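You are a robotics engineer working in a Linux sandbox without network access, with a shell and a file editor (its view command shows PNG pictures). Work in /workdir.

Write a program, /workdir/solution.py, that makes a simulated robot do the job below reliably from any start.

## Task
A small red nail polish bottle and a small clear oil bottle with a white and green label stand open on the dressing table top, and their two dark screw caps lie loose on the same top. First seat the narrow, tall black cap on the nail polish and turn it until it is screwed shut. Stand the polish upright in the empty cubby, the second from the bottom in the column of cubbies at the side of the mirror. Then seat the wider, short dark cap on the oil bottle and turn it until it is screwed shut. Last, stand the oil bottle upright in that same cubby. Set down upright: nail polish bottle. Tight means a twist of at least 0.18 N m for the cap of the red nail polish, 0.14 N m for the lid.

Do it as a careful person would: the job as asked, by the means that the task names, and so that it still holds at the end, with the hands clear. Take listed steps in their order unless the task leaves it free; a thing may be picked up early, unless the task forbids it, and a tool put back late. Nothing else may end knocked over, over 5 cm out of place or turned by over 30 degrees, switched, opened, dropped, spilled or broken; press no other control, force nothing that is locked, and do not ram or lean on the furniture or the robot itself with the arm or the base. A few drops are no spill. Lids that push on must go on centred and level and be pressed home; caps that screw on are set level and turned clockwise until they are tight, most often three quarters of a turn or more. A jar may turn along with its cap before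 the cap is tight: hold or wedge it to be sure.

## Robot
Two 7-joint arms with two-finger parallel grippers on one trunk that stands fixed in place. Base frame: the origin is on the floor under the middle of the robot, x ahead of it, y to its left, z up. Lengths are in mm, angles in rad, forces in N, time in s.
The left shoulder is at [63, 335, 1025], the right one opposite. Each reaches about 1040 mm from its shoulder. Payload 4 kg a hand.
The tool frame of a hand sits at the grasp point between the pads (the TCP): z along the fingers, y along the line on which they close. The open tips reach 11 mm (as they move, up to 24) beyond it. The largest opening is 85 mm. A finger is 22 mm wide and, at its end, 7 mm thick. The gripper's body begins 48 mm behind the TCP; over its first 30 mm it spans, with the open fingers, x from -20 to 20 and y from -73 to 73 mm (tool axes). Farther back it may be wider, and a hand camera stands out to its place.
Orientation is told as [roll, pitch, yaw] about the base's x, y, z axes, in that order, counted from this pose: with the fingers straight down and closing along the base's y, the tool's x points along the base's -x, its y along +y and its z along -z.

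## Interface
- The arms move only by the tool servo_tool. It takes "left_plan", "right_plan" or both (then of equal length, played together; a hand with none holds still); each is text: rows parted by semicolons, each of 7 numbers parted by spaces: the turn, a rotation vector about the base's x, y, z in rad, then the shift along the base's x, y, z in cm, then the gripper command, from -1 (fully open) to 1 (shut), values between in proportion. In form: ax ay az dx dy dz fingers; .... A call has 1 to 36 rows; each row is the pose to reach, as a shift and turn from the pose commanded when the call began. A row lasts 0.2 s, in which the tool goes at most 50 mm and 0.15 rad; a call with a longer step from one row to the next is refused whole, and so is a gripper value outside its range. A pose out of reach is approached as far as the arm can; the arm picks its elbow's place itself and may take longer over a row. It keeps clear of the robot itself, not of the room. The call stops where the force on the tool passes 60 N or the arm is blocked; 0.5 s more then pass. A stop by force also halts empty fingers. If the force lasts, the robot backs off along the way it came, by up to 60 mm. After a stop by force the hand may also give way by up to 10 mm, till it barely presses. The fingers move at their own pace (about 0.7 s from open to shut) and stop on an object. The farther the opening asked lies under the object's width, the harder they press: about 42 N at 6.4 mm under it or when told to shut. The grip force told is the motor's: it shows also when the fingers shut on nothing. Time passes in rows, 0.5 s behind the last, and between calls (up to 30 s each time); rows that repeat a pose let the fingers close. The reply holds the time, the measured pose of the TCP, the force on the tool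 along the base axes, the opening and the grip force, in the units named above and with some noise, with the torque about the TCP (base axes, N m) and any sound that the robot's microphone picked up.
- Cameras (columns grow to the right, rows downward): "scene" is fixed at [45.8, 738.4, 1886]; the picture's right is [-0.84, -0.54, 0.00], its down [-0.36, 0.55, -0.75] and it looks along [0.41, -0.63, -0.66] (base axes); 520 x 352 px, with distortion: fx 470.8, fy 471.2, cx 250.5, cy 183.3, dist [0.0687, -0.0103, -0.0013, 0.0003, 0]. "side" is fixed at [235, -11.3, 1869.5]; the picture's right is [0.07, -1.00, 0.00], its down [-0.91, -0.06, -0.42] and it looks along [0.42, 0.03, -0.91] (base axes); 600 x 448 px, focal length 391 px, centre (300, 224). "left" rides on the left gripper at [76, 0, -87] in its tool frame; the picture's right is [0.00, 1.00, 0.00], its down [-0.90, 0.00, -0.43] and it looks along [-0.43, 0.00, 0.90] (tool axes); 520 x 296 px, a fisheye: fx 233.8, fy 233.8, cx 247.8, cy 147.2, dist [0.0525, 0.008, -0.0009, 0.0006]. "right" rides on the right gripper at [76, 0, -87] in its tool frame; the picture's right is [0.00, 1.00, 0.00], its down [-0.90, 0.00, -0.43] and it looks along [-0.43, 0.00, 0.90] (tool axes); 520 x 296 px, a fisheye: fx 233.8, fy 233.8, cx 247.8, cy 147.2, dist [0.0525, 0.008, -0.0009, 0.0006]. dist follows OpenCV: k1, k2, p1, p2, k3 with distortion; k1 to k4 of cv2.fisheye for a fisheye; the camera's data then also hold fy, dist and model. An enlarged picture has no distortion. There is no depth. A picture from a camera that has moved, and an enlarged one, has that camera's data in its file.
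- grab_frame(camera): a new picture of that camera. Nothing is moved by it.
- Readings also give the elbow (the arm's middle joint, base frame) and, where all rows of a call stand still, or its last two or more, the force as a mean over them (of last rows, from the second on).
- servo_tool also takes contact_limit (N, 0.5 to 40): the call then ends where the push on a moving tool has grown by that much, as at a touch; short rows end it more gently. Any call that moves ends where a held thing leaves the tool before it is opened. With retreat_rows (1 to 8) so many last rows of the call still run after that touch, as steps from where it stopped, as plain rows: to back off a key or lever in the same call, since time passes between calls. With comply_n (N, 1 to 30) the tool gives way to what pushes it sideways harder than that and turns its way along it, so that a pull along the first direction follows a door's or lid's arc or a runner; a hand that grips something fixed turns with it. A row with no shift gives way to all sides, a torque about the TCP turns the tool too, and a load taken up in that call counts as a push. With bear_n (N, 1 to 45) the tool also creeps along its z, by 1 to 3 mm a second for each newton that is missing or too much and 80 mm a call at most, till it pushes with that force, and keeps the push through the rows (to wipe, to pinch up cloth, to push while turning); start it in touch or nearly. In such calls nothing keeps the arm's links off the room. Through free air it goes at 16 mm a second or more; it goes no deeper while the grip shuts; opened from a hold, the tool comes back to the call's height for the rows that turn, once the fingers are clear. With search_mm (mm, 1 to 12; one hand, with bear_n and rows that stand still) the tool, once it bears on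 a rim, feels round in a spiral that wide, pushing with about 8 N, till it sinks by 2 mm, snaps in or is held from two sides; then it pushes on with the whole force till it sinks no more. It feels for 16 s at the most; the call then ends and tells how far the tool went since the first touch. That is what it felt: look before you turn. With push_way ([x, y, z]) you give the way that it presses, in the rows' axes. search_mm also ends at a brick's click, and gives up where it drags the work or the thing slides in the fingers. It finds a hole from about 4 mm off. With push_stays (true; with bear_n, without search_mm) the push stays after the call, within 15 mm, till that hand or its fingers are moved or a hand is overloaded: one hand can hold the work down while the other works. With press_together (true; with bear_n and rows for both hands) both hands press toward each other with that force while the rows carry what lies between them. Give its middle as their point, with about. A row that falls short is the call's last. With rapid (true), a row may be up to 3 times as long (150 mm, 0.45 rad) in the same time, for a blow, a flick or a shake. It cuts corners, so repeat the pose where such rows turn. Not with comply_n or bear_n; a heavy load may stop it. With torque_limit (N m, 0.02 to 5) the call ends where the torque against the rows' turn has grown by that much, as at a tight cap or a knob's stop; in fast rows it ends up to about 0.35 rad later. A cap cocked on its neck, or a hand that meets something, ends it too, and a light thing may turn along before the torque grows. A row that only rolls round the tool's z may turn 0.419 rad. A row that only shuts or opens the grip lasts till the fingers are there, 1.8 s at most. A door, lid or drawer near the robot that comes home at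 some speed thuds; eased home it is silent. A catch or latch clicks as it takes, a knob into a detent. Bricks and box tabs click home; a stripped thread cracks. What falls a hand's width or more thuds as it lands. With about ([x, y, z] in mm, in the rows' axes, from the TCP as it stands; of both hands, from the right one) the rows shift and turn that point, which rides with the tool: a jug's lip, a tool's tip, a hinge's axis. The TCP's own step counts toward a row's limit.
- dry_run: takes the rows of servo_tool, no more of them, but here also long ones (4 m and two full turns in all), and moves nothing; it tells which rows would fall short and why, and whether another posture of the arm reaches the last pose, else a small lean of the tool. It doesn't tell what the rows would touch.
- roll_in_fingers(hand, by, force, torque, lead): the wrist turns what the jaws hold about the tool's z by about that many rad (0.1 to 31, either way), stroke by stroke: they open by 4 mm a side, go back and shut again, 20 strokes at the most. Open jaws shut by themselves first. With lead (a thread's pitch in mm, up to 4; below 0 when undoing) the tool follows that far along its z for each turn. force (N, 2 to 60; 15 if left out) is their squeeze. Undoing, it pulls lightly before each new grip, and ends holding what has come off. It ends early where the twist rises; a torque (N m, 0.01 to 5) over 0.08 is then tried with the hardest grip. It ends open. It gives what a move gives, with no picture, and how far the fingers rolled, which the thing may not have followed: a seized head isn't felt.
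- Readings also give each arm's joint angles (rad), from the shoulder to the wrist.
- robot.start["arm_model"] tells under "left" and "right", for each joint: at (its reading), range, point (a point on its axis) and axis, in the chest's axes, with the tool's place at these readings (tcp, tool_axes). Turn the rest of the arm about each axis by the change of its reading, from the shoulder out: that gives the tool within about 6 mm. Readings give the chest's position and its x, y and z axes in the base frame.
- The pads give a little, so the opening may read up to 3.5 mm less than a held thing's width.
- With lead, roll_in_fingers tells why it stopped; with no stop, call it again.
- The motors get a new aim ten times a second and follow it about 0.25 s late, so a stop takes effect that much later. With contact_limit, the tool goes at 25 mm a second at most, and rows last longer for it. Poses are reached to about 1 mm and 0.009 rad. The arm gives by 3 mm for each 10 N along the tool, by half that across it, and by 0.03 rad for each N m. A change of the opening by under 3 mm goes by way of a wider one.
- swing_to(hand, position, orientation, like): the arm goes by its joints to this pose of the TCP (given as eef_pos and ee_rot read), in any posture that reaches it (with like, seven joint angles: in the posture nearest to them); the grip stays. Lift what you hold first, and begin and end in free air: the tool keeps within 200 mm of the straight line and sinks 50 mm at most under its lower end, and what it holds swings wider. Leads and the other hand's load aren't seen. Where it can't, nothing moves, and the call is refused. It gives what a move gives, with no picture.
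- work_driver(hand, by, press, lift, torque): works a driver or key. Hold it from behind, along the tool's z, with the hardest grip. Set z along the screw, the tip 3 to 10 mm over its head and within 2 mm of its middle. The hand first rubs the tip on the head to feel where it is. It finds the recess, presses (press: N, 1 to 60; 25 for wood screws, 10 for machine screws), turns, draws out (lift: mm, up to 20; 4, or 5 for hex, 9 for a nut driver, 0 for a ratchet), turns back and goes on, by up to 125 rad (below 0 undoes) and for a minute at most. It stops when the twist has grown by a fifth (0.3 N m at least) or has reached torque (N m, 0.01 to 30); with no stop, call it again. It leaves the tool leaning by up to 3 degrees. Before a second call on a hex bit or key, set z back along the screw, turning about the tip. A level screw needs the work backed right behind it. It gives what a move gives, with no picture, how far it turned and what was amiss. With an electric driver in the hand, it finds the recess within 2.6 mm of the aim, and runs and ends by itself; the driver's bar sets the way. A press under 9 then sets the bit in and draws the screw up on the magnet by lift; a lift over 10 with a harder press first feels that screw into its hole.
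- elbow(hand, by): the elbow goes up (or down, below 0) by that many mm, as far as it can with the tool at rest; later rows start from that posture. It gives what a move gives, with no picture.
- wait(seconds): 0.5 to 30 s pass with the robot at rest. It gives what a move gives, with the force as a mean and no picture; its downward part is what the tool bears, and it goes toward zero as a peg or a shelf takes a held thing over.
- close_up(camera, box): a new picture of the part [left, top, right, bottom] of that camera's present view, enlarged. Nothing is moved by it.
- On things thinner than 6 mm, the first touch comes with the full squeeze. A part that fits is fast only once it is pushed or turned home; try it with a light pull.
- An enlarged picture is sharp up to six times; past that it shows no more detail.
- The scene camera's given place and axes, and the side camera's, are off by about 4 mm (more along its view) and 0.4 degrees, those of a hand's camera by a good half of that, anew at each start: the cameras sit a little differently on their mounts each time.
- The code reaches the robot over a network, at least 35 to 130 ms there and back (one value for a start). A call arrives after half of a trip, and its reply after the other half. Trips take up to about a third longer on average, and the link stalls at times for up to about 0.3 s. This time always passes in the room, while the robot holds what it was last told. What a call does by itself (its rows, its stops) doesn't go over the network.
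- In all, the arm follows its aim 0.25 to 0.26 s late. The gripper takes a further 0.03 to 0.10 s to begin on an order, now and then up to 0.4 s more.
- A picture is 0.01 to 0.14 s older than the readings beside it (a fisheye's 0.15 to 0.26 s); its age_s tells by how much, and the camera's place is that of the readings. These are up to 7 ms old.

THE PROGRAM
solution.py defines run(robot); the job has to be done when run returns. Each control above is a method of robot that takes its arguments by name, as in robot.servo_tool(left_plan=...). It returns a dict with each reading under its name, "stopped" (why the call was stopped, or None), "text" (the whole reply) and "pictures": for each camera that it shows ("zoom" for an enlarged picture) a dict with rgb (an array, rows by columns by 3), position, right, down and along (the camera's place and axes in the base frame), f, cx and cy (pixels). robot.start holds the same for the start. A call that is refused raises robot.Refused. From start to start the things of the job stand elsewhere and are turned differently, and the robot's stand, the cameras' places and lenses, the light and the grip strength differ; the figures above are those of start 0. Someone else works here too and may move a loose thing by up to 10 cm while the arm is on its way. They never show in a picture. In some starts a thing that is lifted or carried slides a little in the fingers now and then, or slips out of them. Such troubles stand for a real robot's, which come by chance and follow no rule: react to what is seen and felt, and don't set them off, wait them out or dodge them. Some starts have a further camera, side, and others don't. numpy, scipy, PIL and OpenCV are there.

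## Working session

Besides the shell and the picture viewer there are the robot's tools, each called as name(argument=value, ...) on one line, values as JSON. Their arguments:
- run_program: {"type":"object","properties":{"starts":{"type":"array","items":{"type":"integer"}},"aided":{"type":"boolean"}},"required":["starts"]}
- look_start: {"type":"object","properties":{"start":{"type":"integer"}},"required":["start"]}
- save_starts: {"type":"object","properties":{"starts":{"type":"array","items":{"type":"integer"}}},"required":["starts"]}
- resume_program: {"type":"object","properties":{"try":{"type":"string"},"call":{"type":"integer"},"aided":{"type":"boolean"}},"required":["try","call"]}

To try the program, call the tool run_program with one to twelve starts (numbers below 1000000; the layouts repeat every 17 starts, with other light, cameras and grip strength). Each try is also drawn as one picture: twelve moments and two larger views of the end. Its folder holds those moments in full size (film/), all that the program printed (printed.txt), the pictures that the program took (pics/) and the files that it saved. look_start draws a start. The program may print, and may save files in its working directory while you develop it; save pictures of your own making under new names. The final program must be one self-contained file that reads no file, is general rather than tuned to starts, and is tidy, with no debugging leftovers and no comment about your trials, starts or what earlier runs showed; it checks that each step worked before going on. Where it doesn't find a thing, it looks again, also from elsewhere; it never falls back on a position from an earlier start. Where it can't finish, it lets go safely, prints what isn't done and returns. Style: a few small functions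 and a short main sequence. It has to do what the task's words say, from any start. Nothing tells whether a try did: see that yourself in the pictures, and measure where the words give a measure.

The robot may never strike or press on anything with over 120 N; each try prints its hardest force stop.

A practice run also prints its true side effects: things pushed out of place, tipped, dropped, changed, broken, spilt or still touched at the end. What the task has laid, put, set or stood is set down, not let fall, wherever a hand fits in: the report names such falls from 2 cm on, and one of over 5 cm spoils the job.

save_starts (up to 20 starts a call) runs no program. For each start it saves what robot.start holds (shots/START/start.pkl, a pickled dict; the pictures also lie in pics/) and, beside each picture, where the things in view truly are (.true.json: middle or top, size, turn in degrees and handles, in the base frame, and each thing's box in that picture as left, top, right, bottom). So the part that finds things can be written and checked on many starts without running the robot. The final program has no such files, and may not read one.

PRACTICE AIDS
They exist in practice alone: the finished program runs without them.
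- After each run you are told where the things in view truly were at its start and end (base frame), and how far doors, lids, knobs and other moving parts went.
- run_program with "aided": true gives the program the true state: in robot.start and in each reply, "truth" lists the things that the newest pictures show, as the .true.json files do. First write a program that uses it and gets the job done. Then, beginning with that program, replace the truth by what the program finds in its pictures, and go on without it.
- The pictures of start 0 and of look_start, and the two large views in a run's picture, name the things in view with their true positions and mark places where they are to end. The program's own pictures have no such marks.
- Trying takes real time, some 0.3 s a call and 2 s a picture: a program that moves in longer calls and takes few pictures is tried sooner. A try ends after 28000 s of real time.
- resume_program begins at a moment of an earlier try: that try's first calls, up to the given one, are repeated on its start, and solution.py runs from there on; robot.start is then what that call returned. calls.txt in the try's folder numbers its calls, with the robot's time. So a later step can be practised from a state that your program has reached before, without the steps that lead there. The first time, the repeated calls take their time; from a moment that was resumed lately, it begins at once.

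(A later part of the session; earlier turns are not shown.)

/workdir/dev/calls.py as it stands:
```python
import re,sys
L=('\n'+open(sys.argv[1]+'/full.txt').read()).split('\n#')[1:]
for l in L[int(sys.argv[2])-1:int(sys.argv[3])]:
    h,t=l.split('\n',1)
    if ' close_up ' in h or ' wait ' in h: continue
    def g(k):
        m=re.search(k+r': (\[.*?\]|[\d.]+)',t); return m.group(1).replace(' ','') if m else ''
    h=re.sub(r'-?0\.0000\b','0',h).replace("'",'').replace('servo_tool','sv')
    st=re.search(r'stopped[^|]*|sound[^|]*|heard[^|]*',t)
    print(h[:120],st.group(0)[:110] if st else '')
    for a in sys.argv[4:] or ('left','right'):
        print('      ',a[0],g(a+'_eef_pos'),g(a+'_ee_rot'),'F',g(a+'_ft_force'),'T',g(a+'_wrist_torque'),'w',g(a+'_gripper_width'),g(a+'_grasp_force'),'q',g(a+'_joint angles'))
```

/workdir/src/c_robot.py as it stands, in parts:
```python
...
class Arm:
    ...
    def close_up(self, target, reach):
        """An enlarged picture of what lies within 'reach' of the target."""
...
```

View /tmp/m.png

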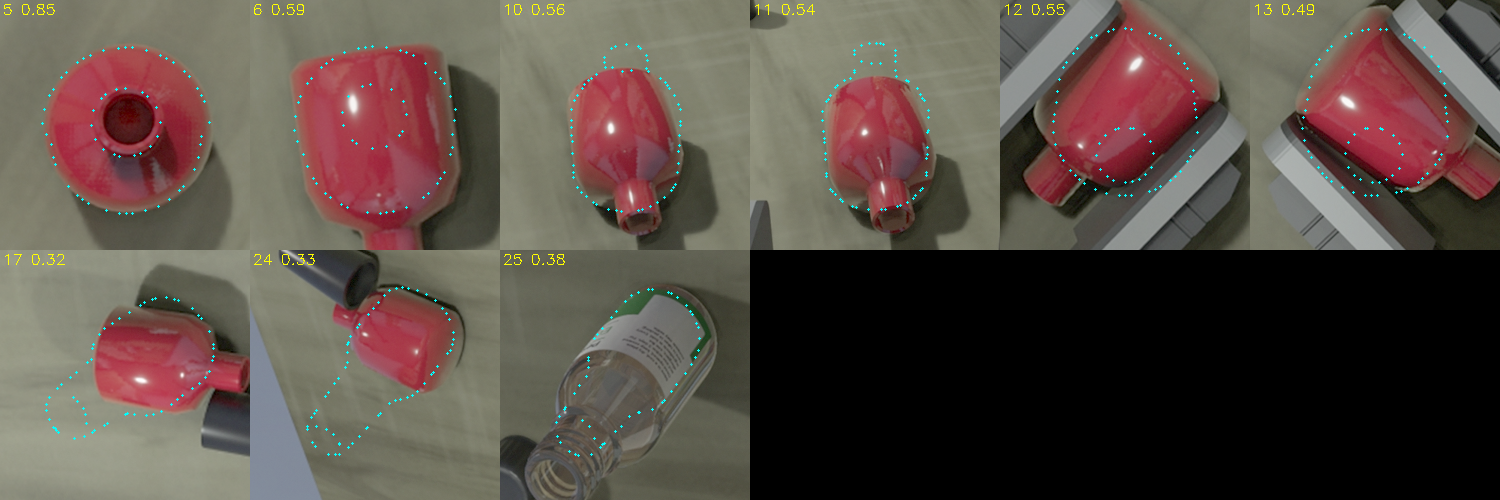

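```bash
cd /workdir && mkdir -p dev/keep/v2 && cp src/*.py dev/keep/v2/ && cat > solution.py <<'E'
import numpy as np, cv2
def show(r,tag):
    for t in r.get('truth',[]):
        if t['name'] in ('nail polish bottle',): print(tag,t)
    print(tag,r['left_eef_pos'],r['left_ee_rot'],r['left_ft_force'],r['left_wrist_torque'],r['left_gripper_width'])
def run(robot):
    r=robot.grab_frame(camera='left'); show(r,'a'); cv2.imwrite('a.png',r['pictures']['left']['rgb'][...,::-1])
    r=robot.close_up(camera='left',box=[170,110,330,270]); cv2.imwrite('b.png',r['pictures']['zoom']['rgb'][...,::-1])
    r=robot.wait(seconds=2); print(r['text'][:600])
E
head -40 runs/019_start108/calls.txt | tail -14 | cut -c1-150
```

```text
27 91.6 s wait
28 91.7 s close_up
29 94.6 s servo_tool
30 96.0 s servo_tool
31 96.8 s servo_tool
32 97.6 s servo_tool
33 99.7 s servo_tool
34 101.2 s servo_tool
35 102.4 s servo_tool
36 103.8 s servo_tool
37 105.4 s servo_tool
38 106.5 s wait
39 106.6 s close_up
40 126.0 s servo_tool
```

resume_program(try="019_start108", call=33, aided=true)

```text
start 108: the program crashed; ended at 100 s after 1 calls; force stops 0; side effects: nail polish tipped; nail polish is still touched; picture: runs/020_start108/film.png
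truly, at the start (base frame, mm): nail polish bottle middle [595.0, 102.0, 769.0], turned -144.0 degrees; second hutch cubby top [734.0, -141.0, 1078.0], turned -135.0 degrees; oil dropper bottle middle [537.0, 141.0, 790.0], turned -72.0 degrees; hair spray can middle [707.0, -198.0, 1377.0], turned -135.0 degrees; lid middle [707.0, -198.0, 1444.0], turned -135.0 degrees; hand cream tube middle [709.0, -143.0, 977.0], turned -115.0 degrees
truly, at the end (base frame, mm): nail polish bottle middle [553.0, -20.0, 770.0], turned 165.0 degrees; second hutch cubby top [734.0, -141.0, 1078.0], turned -135.0 degrees; oil dropper bottle middle [537.0, 141.0, 790.0], turned -72.0 degrees; lid middle [530.0, 64.0, 759.0], turned -135.0 degrees; upper dressing table drawer middle [622.0, 36.0, 644.0], slid to 0.0 (shut 0.0, open 265.0); used tissue middle [686.0, -161.0, 765.0], its own corners [[663.0, -215.0, 757.0], [726.0, -187.0, 750.0], [694.0, -136.0, 750.0], [634.0, -139.0, 750.0]], 46% lying open; tube cap middle [709.0, -143.0, 913.0], turned -115.0 degrees; hand cream tube middle [709.0, -143.0, 977.0], turned -115.0 degrees; body lotion bottle middle [754.0, -64.0, 965.0], turned -95.0 degrees; miniature perfume bottle middle [817.0, 23.0, 916.0], turned -135.0 degrees; cap of the red nail polish middle [693.0, 240.0, 764.0], turned -135.0 degrees; perfume cap middle [817.0, 23.0, 928.0], turned -135.0 degrees; lower dressing table drawer middle [622.0, 36.0, 499.0], slid to 0.0 (shut 0.0, open 265.0); lotion cap middle [754.0, -64.0, 1024.0], turned -95.0 degrees; eye gel pot middle [843.0, 24.0, 916.0], turned -135.0 degrees; blue lid middle [843.0, 24.0, 925.0], turned -135.0 degrees
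truly, parts that move: water spray pump slides from 0 (shut) to 5 (open) mm: -0 at the start, -0 to -0 on the way, -0 at the end; upper dressing table drawer slides from 0 (shut) to 265 (open) mm: 0 at the start, 0 to 0 on the way, 0 at the end; lower dressing table drawer slides from 0 (shut) to 265 (open) mm: 0 at the start, 0 to 0 on the way, 0 at the end
a {'name': 'nail polish bottle', 'centre': [553.0, -20.0, 770.0], 'size': [27.0, 27.0, 39.0], 'yaw': 165.0, 'tilt': 59, 'foot_top_z': [744.0, 796.0]}
Traceback (most recent call last):
  File "solution.py", line 7, in run
    r=robot.grab_frame(camera='left'); show(r,'a'); cv2.imwrite('a.png',r['pictures']['left']['rgb'][...,::-1])
                                       ~~~~^^^^^^^
  File "solution.py", line 5, in show
    print(tag,r['left_eef_pos'],r['left_ee_rot'],r['left_ft_force'],r['left_wrist_torque'],r['left_gripper_width'])
              ~^^^^^^^^^^^^^^^^
KeyError: 'left_eef_pos'
```

```bash
cd /workdir && awk '{n=substr($1,2)+0} n>=228 && n<=400' runs/019_start15/log.txt | grep -v "likely\|twist" | cut -c1-175 | head -70
```

```text
#230 420s r713 look31 left oil bottle 0.563 [-317.56, 179.66, 750.0] moved [1.2, 0.8] err [1.47, 1.22] 790.000 0
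#233 425s r719 look32 left oil bottle 0.520 [-317.96, 178.06, 750.0] moved [-0.4, -1.6] err [1.07, -0.38] 790.000 0
#233 425s r719 offset [0.32, 1.12]
#233 425s r719 in holder [-26.03, 0.07, 22.88]
#234 426s r726 FAILED the left arm found no free way ['screw_shut', 'seat', 'grasp', 'approach', 'travel']
#253 470s r764 look33 right oil bottle 0.671 [-317.4, 171.8, 750.0] moved [1.6, -3.2] err [3.66, -4.99] 790.000 0
#255 473s r770 look34 right short cap 0.698 [-287.4, -0.6, 750.0] moved [1.6, -1.6] err [2.9, -3.62] 759.000 0
#255 473s r771 plan <right [-317.  172.] h60 d22 b-1> <left [-317.  172.] h60 d90 b1> <left [-287.   -1.] h-30 d90 b1>
#260 483s r778 look35 right oil bottle 0.662 [-320.2, 176.6, 750.0] moved [-2.8, 4.8] err [0.86, -0.19] 790.000 0
#263 486s r780 look36 right oil bottle 0.656 [-320.6, 176.6, 750.0] moved [-0.4, 0.0] err [0.46, -0.19] 790.000 0
#270 497s r793 look37 left oil bottle 0.549 [-319.84, 178.06, 750.0] moved [1.2, 1.2] err [0.52, 0.56] 790.000 0
#273 502s r800 look38 left oil bottle 0.518 [-320.24, 175.66, 750.0] moved [-0.4, -2.4] err [0.12, -1.84] 790.000 0
#273 502s r800 offset [0.61, 1.61]
#273 502s r800 in holder [-26.05, -0.2, 22.54]
#277 506s r806 look39 left short cap 0.703 [-288.2, 1.8, 750.0] moved [-0.8, 2.4] err [2.1, -1.22] 759.000 0
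#280 510s r813 look40 left short cap 0.694 [-291.0, 1.0, 750.0] moved [-2.8, -0.8] err [-0.7, -2.02] 759.000 0
#280 510s r813 offset [1.48, 1.44]
#283 514s r818 look41 left short cap 0.735 [-289.2, 1.21, 750.0] moved [0.8, -1.6] err [1.1, -1.82] 759.000 0
#285 518s r824 in hand [-0.12, 0.45, -26.5]
#287 522s r831    stopped: stopped in row 10 (left hand): the held thing left the tool; the commanded pose is now the measured one
#287 522s r831 FAILED the left hand was stopped: stopped in row 10 (left hand): the held thing left the tool; the commanded pose is now the measured one ['screw_shut', 'seat',
#312 562s r873 look42 right oil bottle 0.570 [-310.2, 175.6, 750.0] moved [2.8, -2.4] err [5.03, -3.82] 790.000 0
#314 594s r946 look43 right short cap 0.552 [-272.6, -52.6, 750.0] moved [4.4, 0.4] axis [0.71, 0.71, 0.0]
#314 594s r947 carry short cap <left [-273.  -53.] h45 d80 b1> <left [-284.  -68.] h-60 d80 b1>
#321 607s r957 look44 left short cap 0.704 [-273.8, -50.6, 750.0] moved [-1.2, 2.0] err [2.38, -0.57] 762.000 90 axis [0.71, 0.71, 0.0]
#324 610s r961 look45 left short cap 0.728 [-274.2, -50.6, 750.0] moved [-0.4, 0.0] err [1.98, -0.57] 762.000 90 axis [0.67, 0.74, 0.0]
#328 617s r965    stopped: stopped in row 4 (left hand): the held thing left the tool; the commanded pose is now the measured one
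#328 617s r965 FAILED the left hand was stopped: stopped in row 4 (left hand): the held thing left the tool; the commanded pose is now the measured one ['take_stock', 'take_st
#343 646s r988 look46 right oil bottle 0.661 [-311.0, 169.8, 750.0] moved [2.0, -5.2] err [4.02, -6.33] 790.000 0
#345 677s r1055 look47 right short cap 0.668 [-299.8, -90.2, 750.0] moved [1.2, -1.2] err [3.3, -3.25] 759.000 0
#345 677s r1056 plan <right [-311.  170.] h45 d22 b-1> <left [-311.  170.] h45 d90 b1> <left [-300.  -90.] h0 d90 b1>
#350 687s r1062 look48 right oil bottle 0.682 [-314.2, 175.0, 750.0] moved [-3.2, 5.2] err [0.82, -1.13] 790.000 0
#353 689s r1064 look49 right oil bottle 0.673 [-314.6, 175.0, 750.0] moved [-0.4, 0.0] err [0.42, -1.13] 790.000 0
#360 701s r1075 look50 left oil bottle 0.590 [-312.37, 175.57, 750.0] moved [2.0, 0.8] err [1.95, 0.15] 790.000 0
#363 706s r1080 look51 left oil bottle 0.568 [-313.57, 173.57, 750.0] moved [-1.2, -2.0] err [0.75, -1.85] 790.000 0
#363 706s r1080 offset [0.4, 1.6]
#363 706s r1080 in holder [-25.87, -0.0, 23.79]
#367 712s r1087 look52 left short cap 0.718 [-301.0, -87.4, 750.0] moved [-1.2, 2.8] err [2.1, -0.45] 759.000 0
#370 716s r1092 look53 left short cap 0.741 [-301.8, -89.8, 750.0] moved [-0.8, -2.4] err [1.3, -2.85] 759.000 0
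#370 716s r1092 offset [1.7, 0.57]
#373 719s r1096 look54 left short cap 0.746 [-301.8, -88.2, 750.0] moved [0.8, 0.0] err [1.3, -1.25] 759.000 0
#375 724s r1100 in hand [-0.0, 0.01, -27.0]
#379 739s r1119 touch True -11.300
#379 739s r1119 seat 2.500 [0.04, -0.0, -11.22] 0.076 stopped in row 34 (left hand): the force on the tool changed by as much as was asked; the commanded pose now lies on the 
#383 746s r1129 stroke False [0.7, -0.45] 0.507 [0.02, 0.02, 0.0] 23.1
#387 755s r1141 stroke False [0.8, -0.15] 1.707 [-0.1, 0.1, -0.01] 23.7
#391 764s r1154 stroke True [0.3, -0.02] 0.207 [0.0, 0.03, -0.1] 22.9
```

```bash
cd /workdir && python3 dev/calls.py runs/019_start105 151 160 right | cut -c1-200; awk '{n=substr($1,2)+0} n>=140' runs/019_start105/log.txt | grep -v "likely\|twist" | cut -c1-175 | head -50;  python3 dev/calls.py runs/019_start105 228 234 | cut -c1-200
```

```text
153 sv {right_plan: 0.0051 -0.0054 0.0039 5.2232 0.2581 -2.3468 -0.0118 x6, contact_limit: 6}  
       r [691.1,136.8,773.2] [-0.002,1.14,-3.137] F [0.7,-0.4,0.6] T [0.01,0.01,0.03] w 43.5 0.1 q [0.949,1.246,0.052,1.276,-1.319,-0.815,0.649]
154 sv {right_plan: 0 0 0 0 0 0 1.0000 x2}  
       r [691.1,136.5,772.9] [0.0,1.138,-3.135] F [-0.3,0.5,0.4] T [-0.01,0.01,-0.01] w 26.0 40.6 q [0.949,1.246,0.051,1.276,-1.319,-0.815,0.649]
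155 sv {right_plan: 0 0.0035 -0.0029 0.0032 -0.1319 5.0732 1.0000 x3}  
       r [690.5,135.0,822.2] [-0.005,1.131,-3.136] F [0.5,-0.4,-1.0] T [-0.03,-0.01,0.0] w 15.1 40.9 q [0.941,1.143,0.038,1.321,-1.363,-0.799,0.73]
156 sv {right_plan: 0 0 0 0 0 0 -0.0118 x2}  
       r [690.7,135.2,822.7] [-0.007,1.132,-3.138] F [-0.1,0.3,-0.8] T [0.02,0.01,-0.01] w 42.8 0.2 q [0.941,1.143,0.038,1.321,-1.363,-0.801,0.73]
157 sv {right_plan: 0 0 0 -5.0239 -0.0569 2.3579 -0.0118 x4}  
       r [640.5,133.0,848.5] [-0.009,1.132,-3.14] F [0.6,-0.7,-0.8] T [0.0,-0.01,-0.02] w 42.8 0.1 q [1.004,1.049,0.024,1.466,-1.372,-0.86,0.677]
158 sv {right_plan: 0 0 0 -4.0774 0.1170 6.7779 -0.0118 x6}  
       r [600.2,134.6,916.7] [-0.007,1.131,-3.138] F [-0.1,0.2,-0.4] T [0.03,0.01,0.02] w 42.8 0.0 q [1.051,0.892,-0.007,1.552,-1.473,-0.909,0.784]
159 swing_to {hand: right, orientation: [-0.58, 0.91, 2.98], like: [0.63, 0.49, -0.0, 1.68, -0.98, -0.12, 0.52], positio 
       r [660.9,69.4,1057.1] [-0.578,0.918,2.972] F [-0.4,0.5,0.3] T [0.0,0.01,0.02] w 42.8 0.1 q [0.588,0.496,-0.054,1.691,-0.958,-0.14,0.52]
160 swing_to {hand: right, orientation: [-0.38, 0.58, -3.08], like: [0.22, 0.1, -0.0, 1.82, -0.49, 0.66, 0.26], position 
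       r [540.0,-136.8,1097.2] [-0.387,0.578,-3.082] F [-0.5,0.1,1.1] T [-0.01,0.01,0.0] w 42.8 0.0 q [0.278,0.098,0.089,1.819,-0.527,0.677,0.305]
#143 272s r394 done screw the nail polish shut
#143 272s r396 carry nail polish <right [-315.  176.] h45 d25 b-1> <right [-17.  45.] h30 d25 b-1>
#149 282s r407 look17 right nail polish 0.728 [-315.89, 174.05, 750.0] moved [-0.4, -2.4] err [0.31, -1.99] 769.000 0
#152 284s r410 look18 right nail polish 0.681 [-315.09, 176.05, 750.0] moved [0.8, 2.0] err [1.11, 0.01] 769.000 0
#155 290s r417 FAILED the right hand does not hold the nail polish ['shelve', 'carry', 'follow', 'check_grip']
#172 346s r516 look19 right nail polish 0.759 [-318.0, 173.0, 750.0] moved [-2.0, -2.0] err [0.03, -1.3] 769.000 0
#174 349s r520 look20 right oil bottle 0.725 [-272.8, 91.6, 750.0] moved [1.2, -2.4] err [0.1, -2.02] 790.000 0
#176 352s r526 look21 right short cap 0.671 [-287.6, 1.6, 750.0] moved [-1.6, -2.4]
#176 352s r527 carry nail polish <right [-318.  173.] h45 d25 b-1> <right [-17.  45.] h30 d25 b-1>
#182 362s r536 look22 right nail polish 0.720 [-317.6, 173.8, 750.0] moved [0.4, 0.8] err [0.43, -0.5] 769.000 0
#185 365s r539 look23 right nail polish 0.662 [-316.4, 174.6, 750.0] moved [1.2, 0.8] err [1.63, 0.3] 769.000 0
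#186 368s r542    off right [0.87, -2.16, -1.03]
#190 375s r553    off right [-2.96, 1.74, -1.33]
#193 385s r567 touch True 0.868
#198 389s r572 look24 right nail polish 0.743 [-15.8, 44.2, 1078.0] moved [1.2, -0.8] err [1.2, 0.46] 1097.000 0
#198 389s r572 done stand the nail polish in the cubby
#198 389s r573 plan <right [-273.   92.] h15 d22 b-1> <left [-273.   92.] h15 d90 b1> <left [-288.    2.] h-45 d90 b1>
#202 395s r579 look25 right oil bottle 0.647 [-273.6, 93.2, 750.0] moved [-0.8, 1.6] err [-0.7, -0.42] 790.000 0
#203 397s r580    off right [-0.81, 0.8, -1.68]
#206 398s r583 look26 right oil bottle 0.640 [-271.6, 92.8, 750.0] moved [2.0, -0.4] err [1.3, -0.82] 790.000 0
#213 411s r599 look27 left oil bottle 0.495 [-273.4, 92.06, 750.0] moved [-2.0, 0.0] err [-0.5, -0.15] 790.000 0
#216 415s r606 look28 left oil bottle 0.552 [-272.6, 91.26, 750.0] moved [0.8, -0.8] err [0.3, -0.95] 790.000 0
#216 415s r606 offset [0.69, -0.4]
#216 415s r606 in holder [-27.64, 0.31, 21.02]
#220 420s r613 look29 left short cap 0.663 [-288.4, 4.8, 750.0] moved [-0.8, 3.2] err [0.19, 0.25] 759.000 0
#223 425s r621 look30 left short cap 0.688 [-288.8, 3.6, 750.0] moved [-0.4, -1.2] err [-0.21, -0.95] 759.000 0
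#223 425s r621 offset [0.8, -0.4]
#226 428s r626 look31 left short cap 0.668 [-288.0, 4.4, 750.0] moved [1.2, 0.0] err [0.58, -0.15] 759.000 0
#228 432s r631 in hand [-0.69, -1.2, -27.8]
#228 432s r631 FAILED no free way for the short cap ['screw_shut', 'seat', 'follow']
#234 441s r645 FAILED the right arm found no free way ['take_stock', 'take_stock', 'survey', 'view_table', 'park', 'travel']
#234 441s r648 FAILED the right arm found no free way ['take_stock', 'take_stock', 'survey', 'view_table', 'park', 'travel']
#234 441s r652 FAILED the right arm found no free way ['take_stock', 'take_stock', 'survey', 'view_table', 'park', 'travel']
#234 441s r655 FAILED the right arm found no free way ['take_stock', 'take_stock', 'survey', 'view_table', 'park', 'travel']
#234 441s r658 FAILED the right arm found no free way ['take_stock', 'take_stock', 'survey', 'view_table', 'park', 'travel']
#234 441s r658 end
228 sv {left_plan: 0 0 0 0 0 0 1.0000 x2}  
       l [601.2,-8.0,777.8] [-0.002,0.002,1.569] F [0.2,-0.9,0.0] T [-0.01,0.01,-0.02] w 23.2 40.6 q [0.49,1.045,-0.157,1.033,0.154,1.07,0.93]
       r [665.2,48.5,783.5] [0.001,1.187,2.62] F [0.1,-0.1,0.3] T [-0.01,0.02,-0.01] w 31.5 40.9 q [0.981,1.339,0.026,1.018,-1.82,-1.236,0.841]
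229 sv {left_plan: 0 0 0 0 0 0 0.0682 x2}  
       l [601.2,-8.0,777.8] [-0.002,0.002,1.569] F [0.2,-0.1,0.2] T [0.07,-0.01,0.0] w 39.3 0.0 q [0.49,1.045,-0.157,1.033,0.154,1.07,0.93]
       r [665.2,48.5,783.5] [0.0,1.187,2.62] F [-0.3,0.2,0.0] T [0.04,0.02,0.02] w 31.5 40.8 q [0.981,1.339,0.026,1.018,-1.82,-1.236,0.841]
230 sv {left_plan: 0 0 0 -0.0107 0.0108 5.3800 0.0682 x4}  
       l [599.1,-8.2,831.3] [-0.002,0.002,1.569] F [0.1,0.4,-0.7] T [0.0,0.01,0.0] w 39.3 0.0 q [0.489,0.977,-0.166,1.0,0.148,1.173,0.932]
       r [665.1,48.5,783.5] [0.001,1.187,2.62] F [0.0,-0.1,-0.2] T [0.01,0.01,0.03] w 31.5 40.2 q [0.981,1.339,0.026,1.018,-1.82,-1.236,0.841]
231 sv {left_plan: 0 0 0 0.1903 0.0398 7.0300 0.0682 x5}  
       l [602.3,-6.0,901.9] [-0.002,0.002,1.569] F [-0.8,-0.3,0.1] T [0.02,0.02,0.01] w 39.3 0.0 q [0.485,0.916,-0.175,0.892,0.141,1.34,0.948]
       r [665.1,48.5,783.5] [0.0,1.187,2.62] F [-0.6,0.7,-0.7] T [0.02,-0.04,0.01] w 31.5 40.7 q [0.981,1.339,0.026,1.018,-1.82,-1.236,0.841]
232 sv {right_plan: 0 0 0 0 0 0 -0.1294 x2}  
       l [602.3,-6.0,901.9] [-0.002,0.002,1.569] F [0.0,-0.5,-0.2] T [-0.02,-0.03,-0.02] w 39.3 0.1 q [0.485,0.916,-0.175,0.892,0.141,1.34,0.948]
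       r [665.1,48.5,783.5] [0.0,1.187,2.62] F [-0.5,0.7,0.2] T [0.0,-0.01,-0.06] w 48.3 0.0 q [0.981,1.339,0.026,1.018,-1.82,-1.236,0.841]
233 sv {right_plan: 0 0 0 -4.6629 2.6797 2.1718 -0.1294 x4}  
       l [602.2,-6.0,901.8] [-0.002,0.002,1.569] F [0.3,0.6,0.2] T [-0.02,-0.01,0.0] w 39.3 0.1 q [0.485,0.918,-0.175,0.892,0.141,1.34,0.948]
       r [619.1,73.8,804.8] [0.002,1.187,2.621] F [0.1,-0.1,0.0] T [0.0,-0.01,0.02] w 48.3 0.0 q [1.052,1.292,-0.003,1.054,-1.852,-1.311,0.833]
234 sv {right_plan: 0 0 0 -3.6807 2.2287 7.0418 -0.1294 x6}  
       l [602.3,-6.0,901.8] [-0.002,0.002,1.569] F [0.3,0.1,-0.5] T [0.0,-0.01,0.0] w 39.3 0.0 q [0.485,0.918,-0.175,0.892,0.141,1.34,0.948]
       r [581.9,97.7,876.1] [0.002,1.185,2.621] F [-0.7,-0.3,-0.1] T [-0.01,-0.01,0.01] w 48.3 0.1 q [1.117,1.171,-0.014,1.075,-1.909,-1.395,0.911]
```

```bash
cd /workdir && grep -v "likely\|look" runs/019_start102/log.txt | awk '{n=substr($1,2)+0} n>=120 && n<=225' | cut -c1-200; python3 dev/calls.py runs/019_start102 123 131 right | cut -c1-260; grep -h "   off" runs/019_start*/log.txt | awk '{print $4,$5,$6,$7,$8}' | tr '\n' ' ' | cut -c1-1800
```

```text
#120 209s r305 touch True -0.232
#125 214s r311 done stand the nail polish in the cubby
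#125 214s r311 plan <right [-345.  254.] h75 d22 b-1> <left [-345.  254.] h75 d90 b1> <left [-290.    4.] h-45 d90 b1>
#127 218s r315    refused: swing_to was refused: it found no way there; nothing moved
#128 220s r317    refused: swing_to was refused: it found no way there; nothing moved
#129 221s r318    refused: swing_to was refused: it found no way there; nothing moved
#130 222s r319    refused: swing_to was refused: it found no way there; nothing moved
#130 222s r319 FAILED the right arm found no free way ['screw_shut', 'grasp', 'approach', 'travel']
#148 264s r372 plan <right [-340.  252.] h75 d22 b-1> <left [-340.  252.] h75 d90 b1> <left [-290.    6.] h-15 d90 b1>
#166 300s r413 offset [-3.86, -4.54]
#166 300s r413 in holder [-25.55, 3.92, 22.57]
#175 312s r432 offset [-1.2, -2.31]
#180 320s r442 in hand [0.23, -0.4, -26.1]
#182 327s r455    off left [0.07, 0.67, 2.1]
#185 336s r470 touch True -2.100
#186 347s r491 seat 2.500 [-4.01, 1.53, -16.8] 0.104 stopped in row 3 (left hand): it sank and bears again, or is held from two sides; the commanded pose is now the measured one
#190 353s r503 stroke False [2.0, -0.17] -0.693 [-0.17, -0.03, 0.02] 23.3
#194 363s r519 stroke False [0.64, -0.63] -0.293 [-0.05, 0.04, 0.05] 23.5
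#198 372s r535 stroke True [1.23, 0.14] 0.507 [0.03, -0.04, -0.09] 23.0
#208 384s r553 twist 0.195 [0.6, 0.5, 0.0] 29.3
#215 392s r565 twist 0.203 [-0.2, -0.7, -0.6] 30.1
#221 401s r575 done screw the oil bottle shut
#221 401s r577 carry oil bottle <right [-338.  253.] h30 d25 b-1> <right [-17.  15.] h0 d25 b-1>
123 sv {right_plan: 0 0 0 -3.5513 1.9019 1.3877 -0.0118 x3}  
       r [711.0,-78.6,1139.5] [0.007,1.136,2.633] F [-0.5,0.4,0.2] T [-0.01,-0.02,-0.03] w 43.5 0.0 q [0.81,0.667,0.091,1.182,-1.991,-1.159,1.449]
126 sv {right_plan: 0 0 0 0 0 0 -0.1294 x2}  
       r [711.2,-78.4,1139.3] [0.007,1.136,2.633] F [0.4,-0.5,-0.2] T [0.01,0.0,-0.04] w 48.5 0.0 q [0.81,0.668,0.091,1.178,-1.991,-1.161,1.45]
127 swing_to {hand: right, orientation: [-0.29, 1.25, 2.84], like: [1.16, 0.42, 0.09, 1.1, -1.98, -1.12, 1.69], position 
       r [573.2,101.3,1330.1] [-0.298,1.248,2.827] F [0.3,-0.8,0.4] T [-0.01,0.04,0.0] w 48.5 0.0 q [1.126,0.414,0.042,1.114,-1.953,-1.127,1.676]
128 swing_to {hand: right, orientation: [-0.55, 1.22, 2.6], like: [1.23, 0.3, 0.04, 1.13, -1.96, -1.22, 1.66], position: 
       r [513.6,83.7,1382.4] [-0.56,1.22,2.599] F [0.1,0.2,0.1] T [0.03,-0.02,0.03] w 48.5 0.0 q [1.196,0.286,0.002,1.143,-1.948,-1.215,1.653]
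129 swing_to {hand: right, orientation: [-0.98, 1.09, 2.23], like: [1.17, 0.15, 0.0, 1.07, -2.03, -1.2, 1.67], position: 
       r [498.4,29.4,1469.4] [-0.969,1.089,2.239] F [0.8,-0.4,0.0] T [0.0,-0.04,-0.06] w 48.5 0.1 q [1.136,0.14,-0.023,1.077,-2.032,-1.194,1.681]
130 swing_to {hand: right, orientation: [-0.65, 1.12, 2.74], like: [1.31, 0.17, -0.02, 1.13, -2.09, -1.19, 1.75], positi 
       r [431.2,114.8,1412.9] [-0.643,1.117,2.74] F [-1.3,0.4,-0.5] T [0.02,-0.03,-0.07] w 48.5 0.1 q [1.216,0.171,-0.127,1.14,-2.065,-1.199,1.745]
131 swing_to {hand: right, orientation: [-2.22, 1.24, 1.46], like: [0.74, 0.01, -0.08, 1.41, -1.38, -0.32, 1.16], positi 
       r [541.8,47.4,1553.0] [-2.22,1.23,1.463] F [-0.7,-0.1,0.5] T [-0.02,0.01,0.02] w 48.5 0.1 q [0.904,0.009,0.099,1.419,-1.342,-0.295,1.117]
off left [1.86, -1.25, -0.4] off right [1.48, -2.46, -2.43] off right [-0.2, 2.12, 2.07] off right [1.81, 0.76, -0.93] off left [0.07, 0.67, 2.1] off right [2.02, -0.83, 0.25] off left [1.68, 1.2, -0.93] off left [1.34, 2.15, 1.05] off left [-1.51, -1.98, 1.03] off right [-2.16, 0.15, 1.37] off left [-0.26, 1.94, -1.16] off right [3.25, -1.67, -1.69] off left [0.22, 0.77, -2.1] off left [-1.01, 0.39, 3.0] off left [-0.93, 0.01, 2.52] off left [1.77, -1.04, 0.12] off left [1.3, 1.49, 1.32] off left [1.54, -3.23, 0.21] off left [-0.62, 0.24, -1.89] off left [0.09, -1.32, 3.01] off left [1.12, -2.27, -1.57] off left [1.76, -2.2, -0.67] off right [0.87, -2.16, -1.03] off right [-2.96, 1.74, -1.33] off right [-0.81, 0.8, -1.68] off right [1.45, -1.43, -0.69] off right [-1.4, 1.46, -0.43] off right [1.03, 1.94, -0.03] off left [-1.84, 0.85, 0.15] off left [0.08, -1.47, -1.55] off left [0.2, 0.93, 2.25] off left [0.57, 0.68, 2.9] off left [1.21, 1.77, -1.17] off right [-0.48, -0.85, -4.03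] off left [2.31, 0.53, -2.35] off left [0.05, 0.09, -2.68] off left [0.87, -0.23, 2.84] off right [-1.67, -0.2, -1.39] off right [-1.22, -1.95, -0.1] off right [1.52, 0.45, -1.29] off left [1.51, 0.31, 3.24] off left [-1.31, 0.74, -2.15] off left [1.53, 1.1, -1.65] off left [-2.87, 2.01, 2.65] off left [-1.65, -0.55, -1.1] off left [-0.05, 2.5, 0.62] off right [-2.53, -0.75, -1.0] off right [1.63, 1.37, -0.43] off left [1.26, -1.54, -1.87] off left [0.93, -1.12, -1.39] off right [1.15, 0.29, -2.4] off left [1.36, 1.55, 0.5] off right [1.59, -0.77, -1.63] off left [-0.96, -1.98, -0.96] off right [1.47, 1.42, 0.51] off right [-0.6, 0.78, 2.05] off right [-0.61, 1.45, -1.32] off right [1.35, -0.26, -1.53] off right [0.78, -1.31, 2.35] off right [-1.02, -0.69, 2.47] off right [0.88, 1.66, -0.93] 
```

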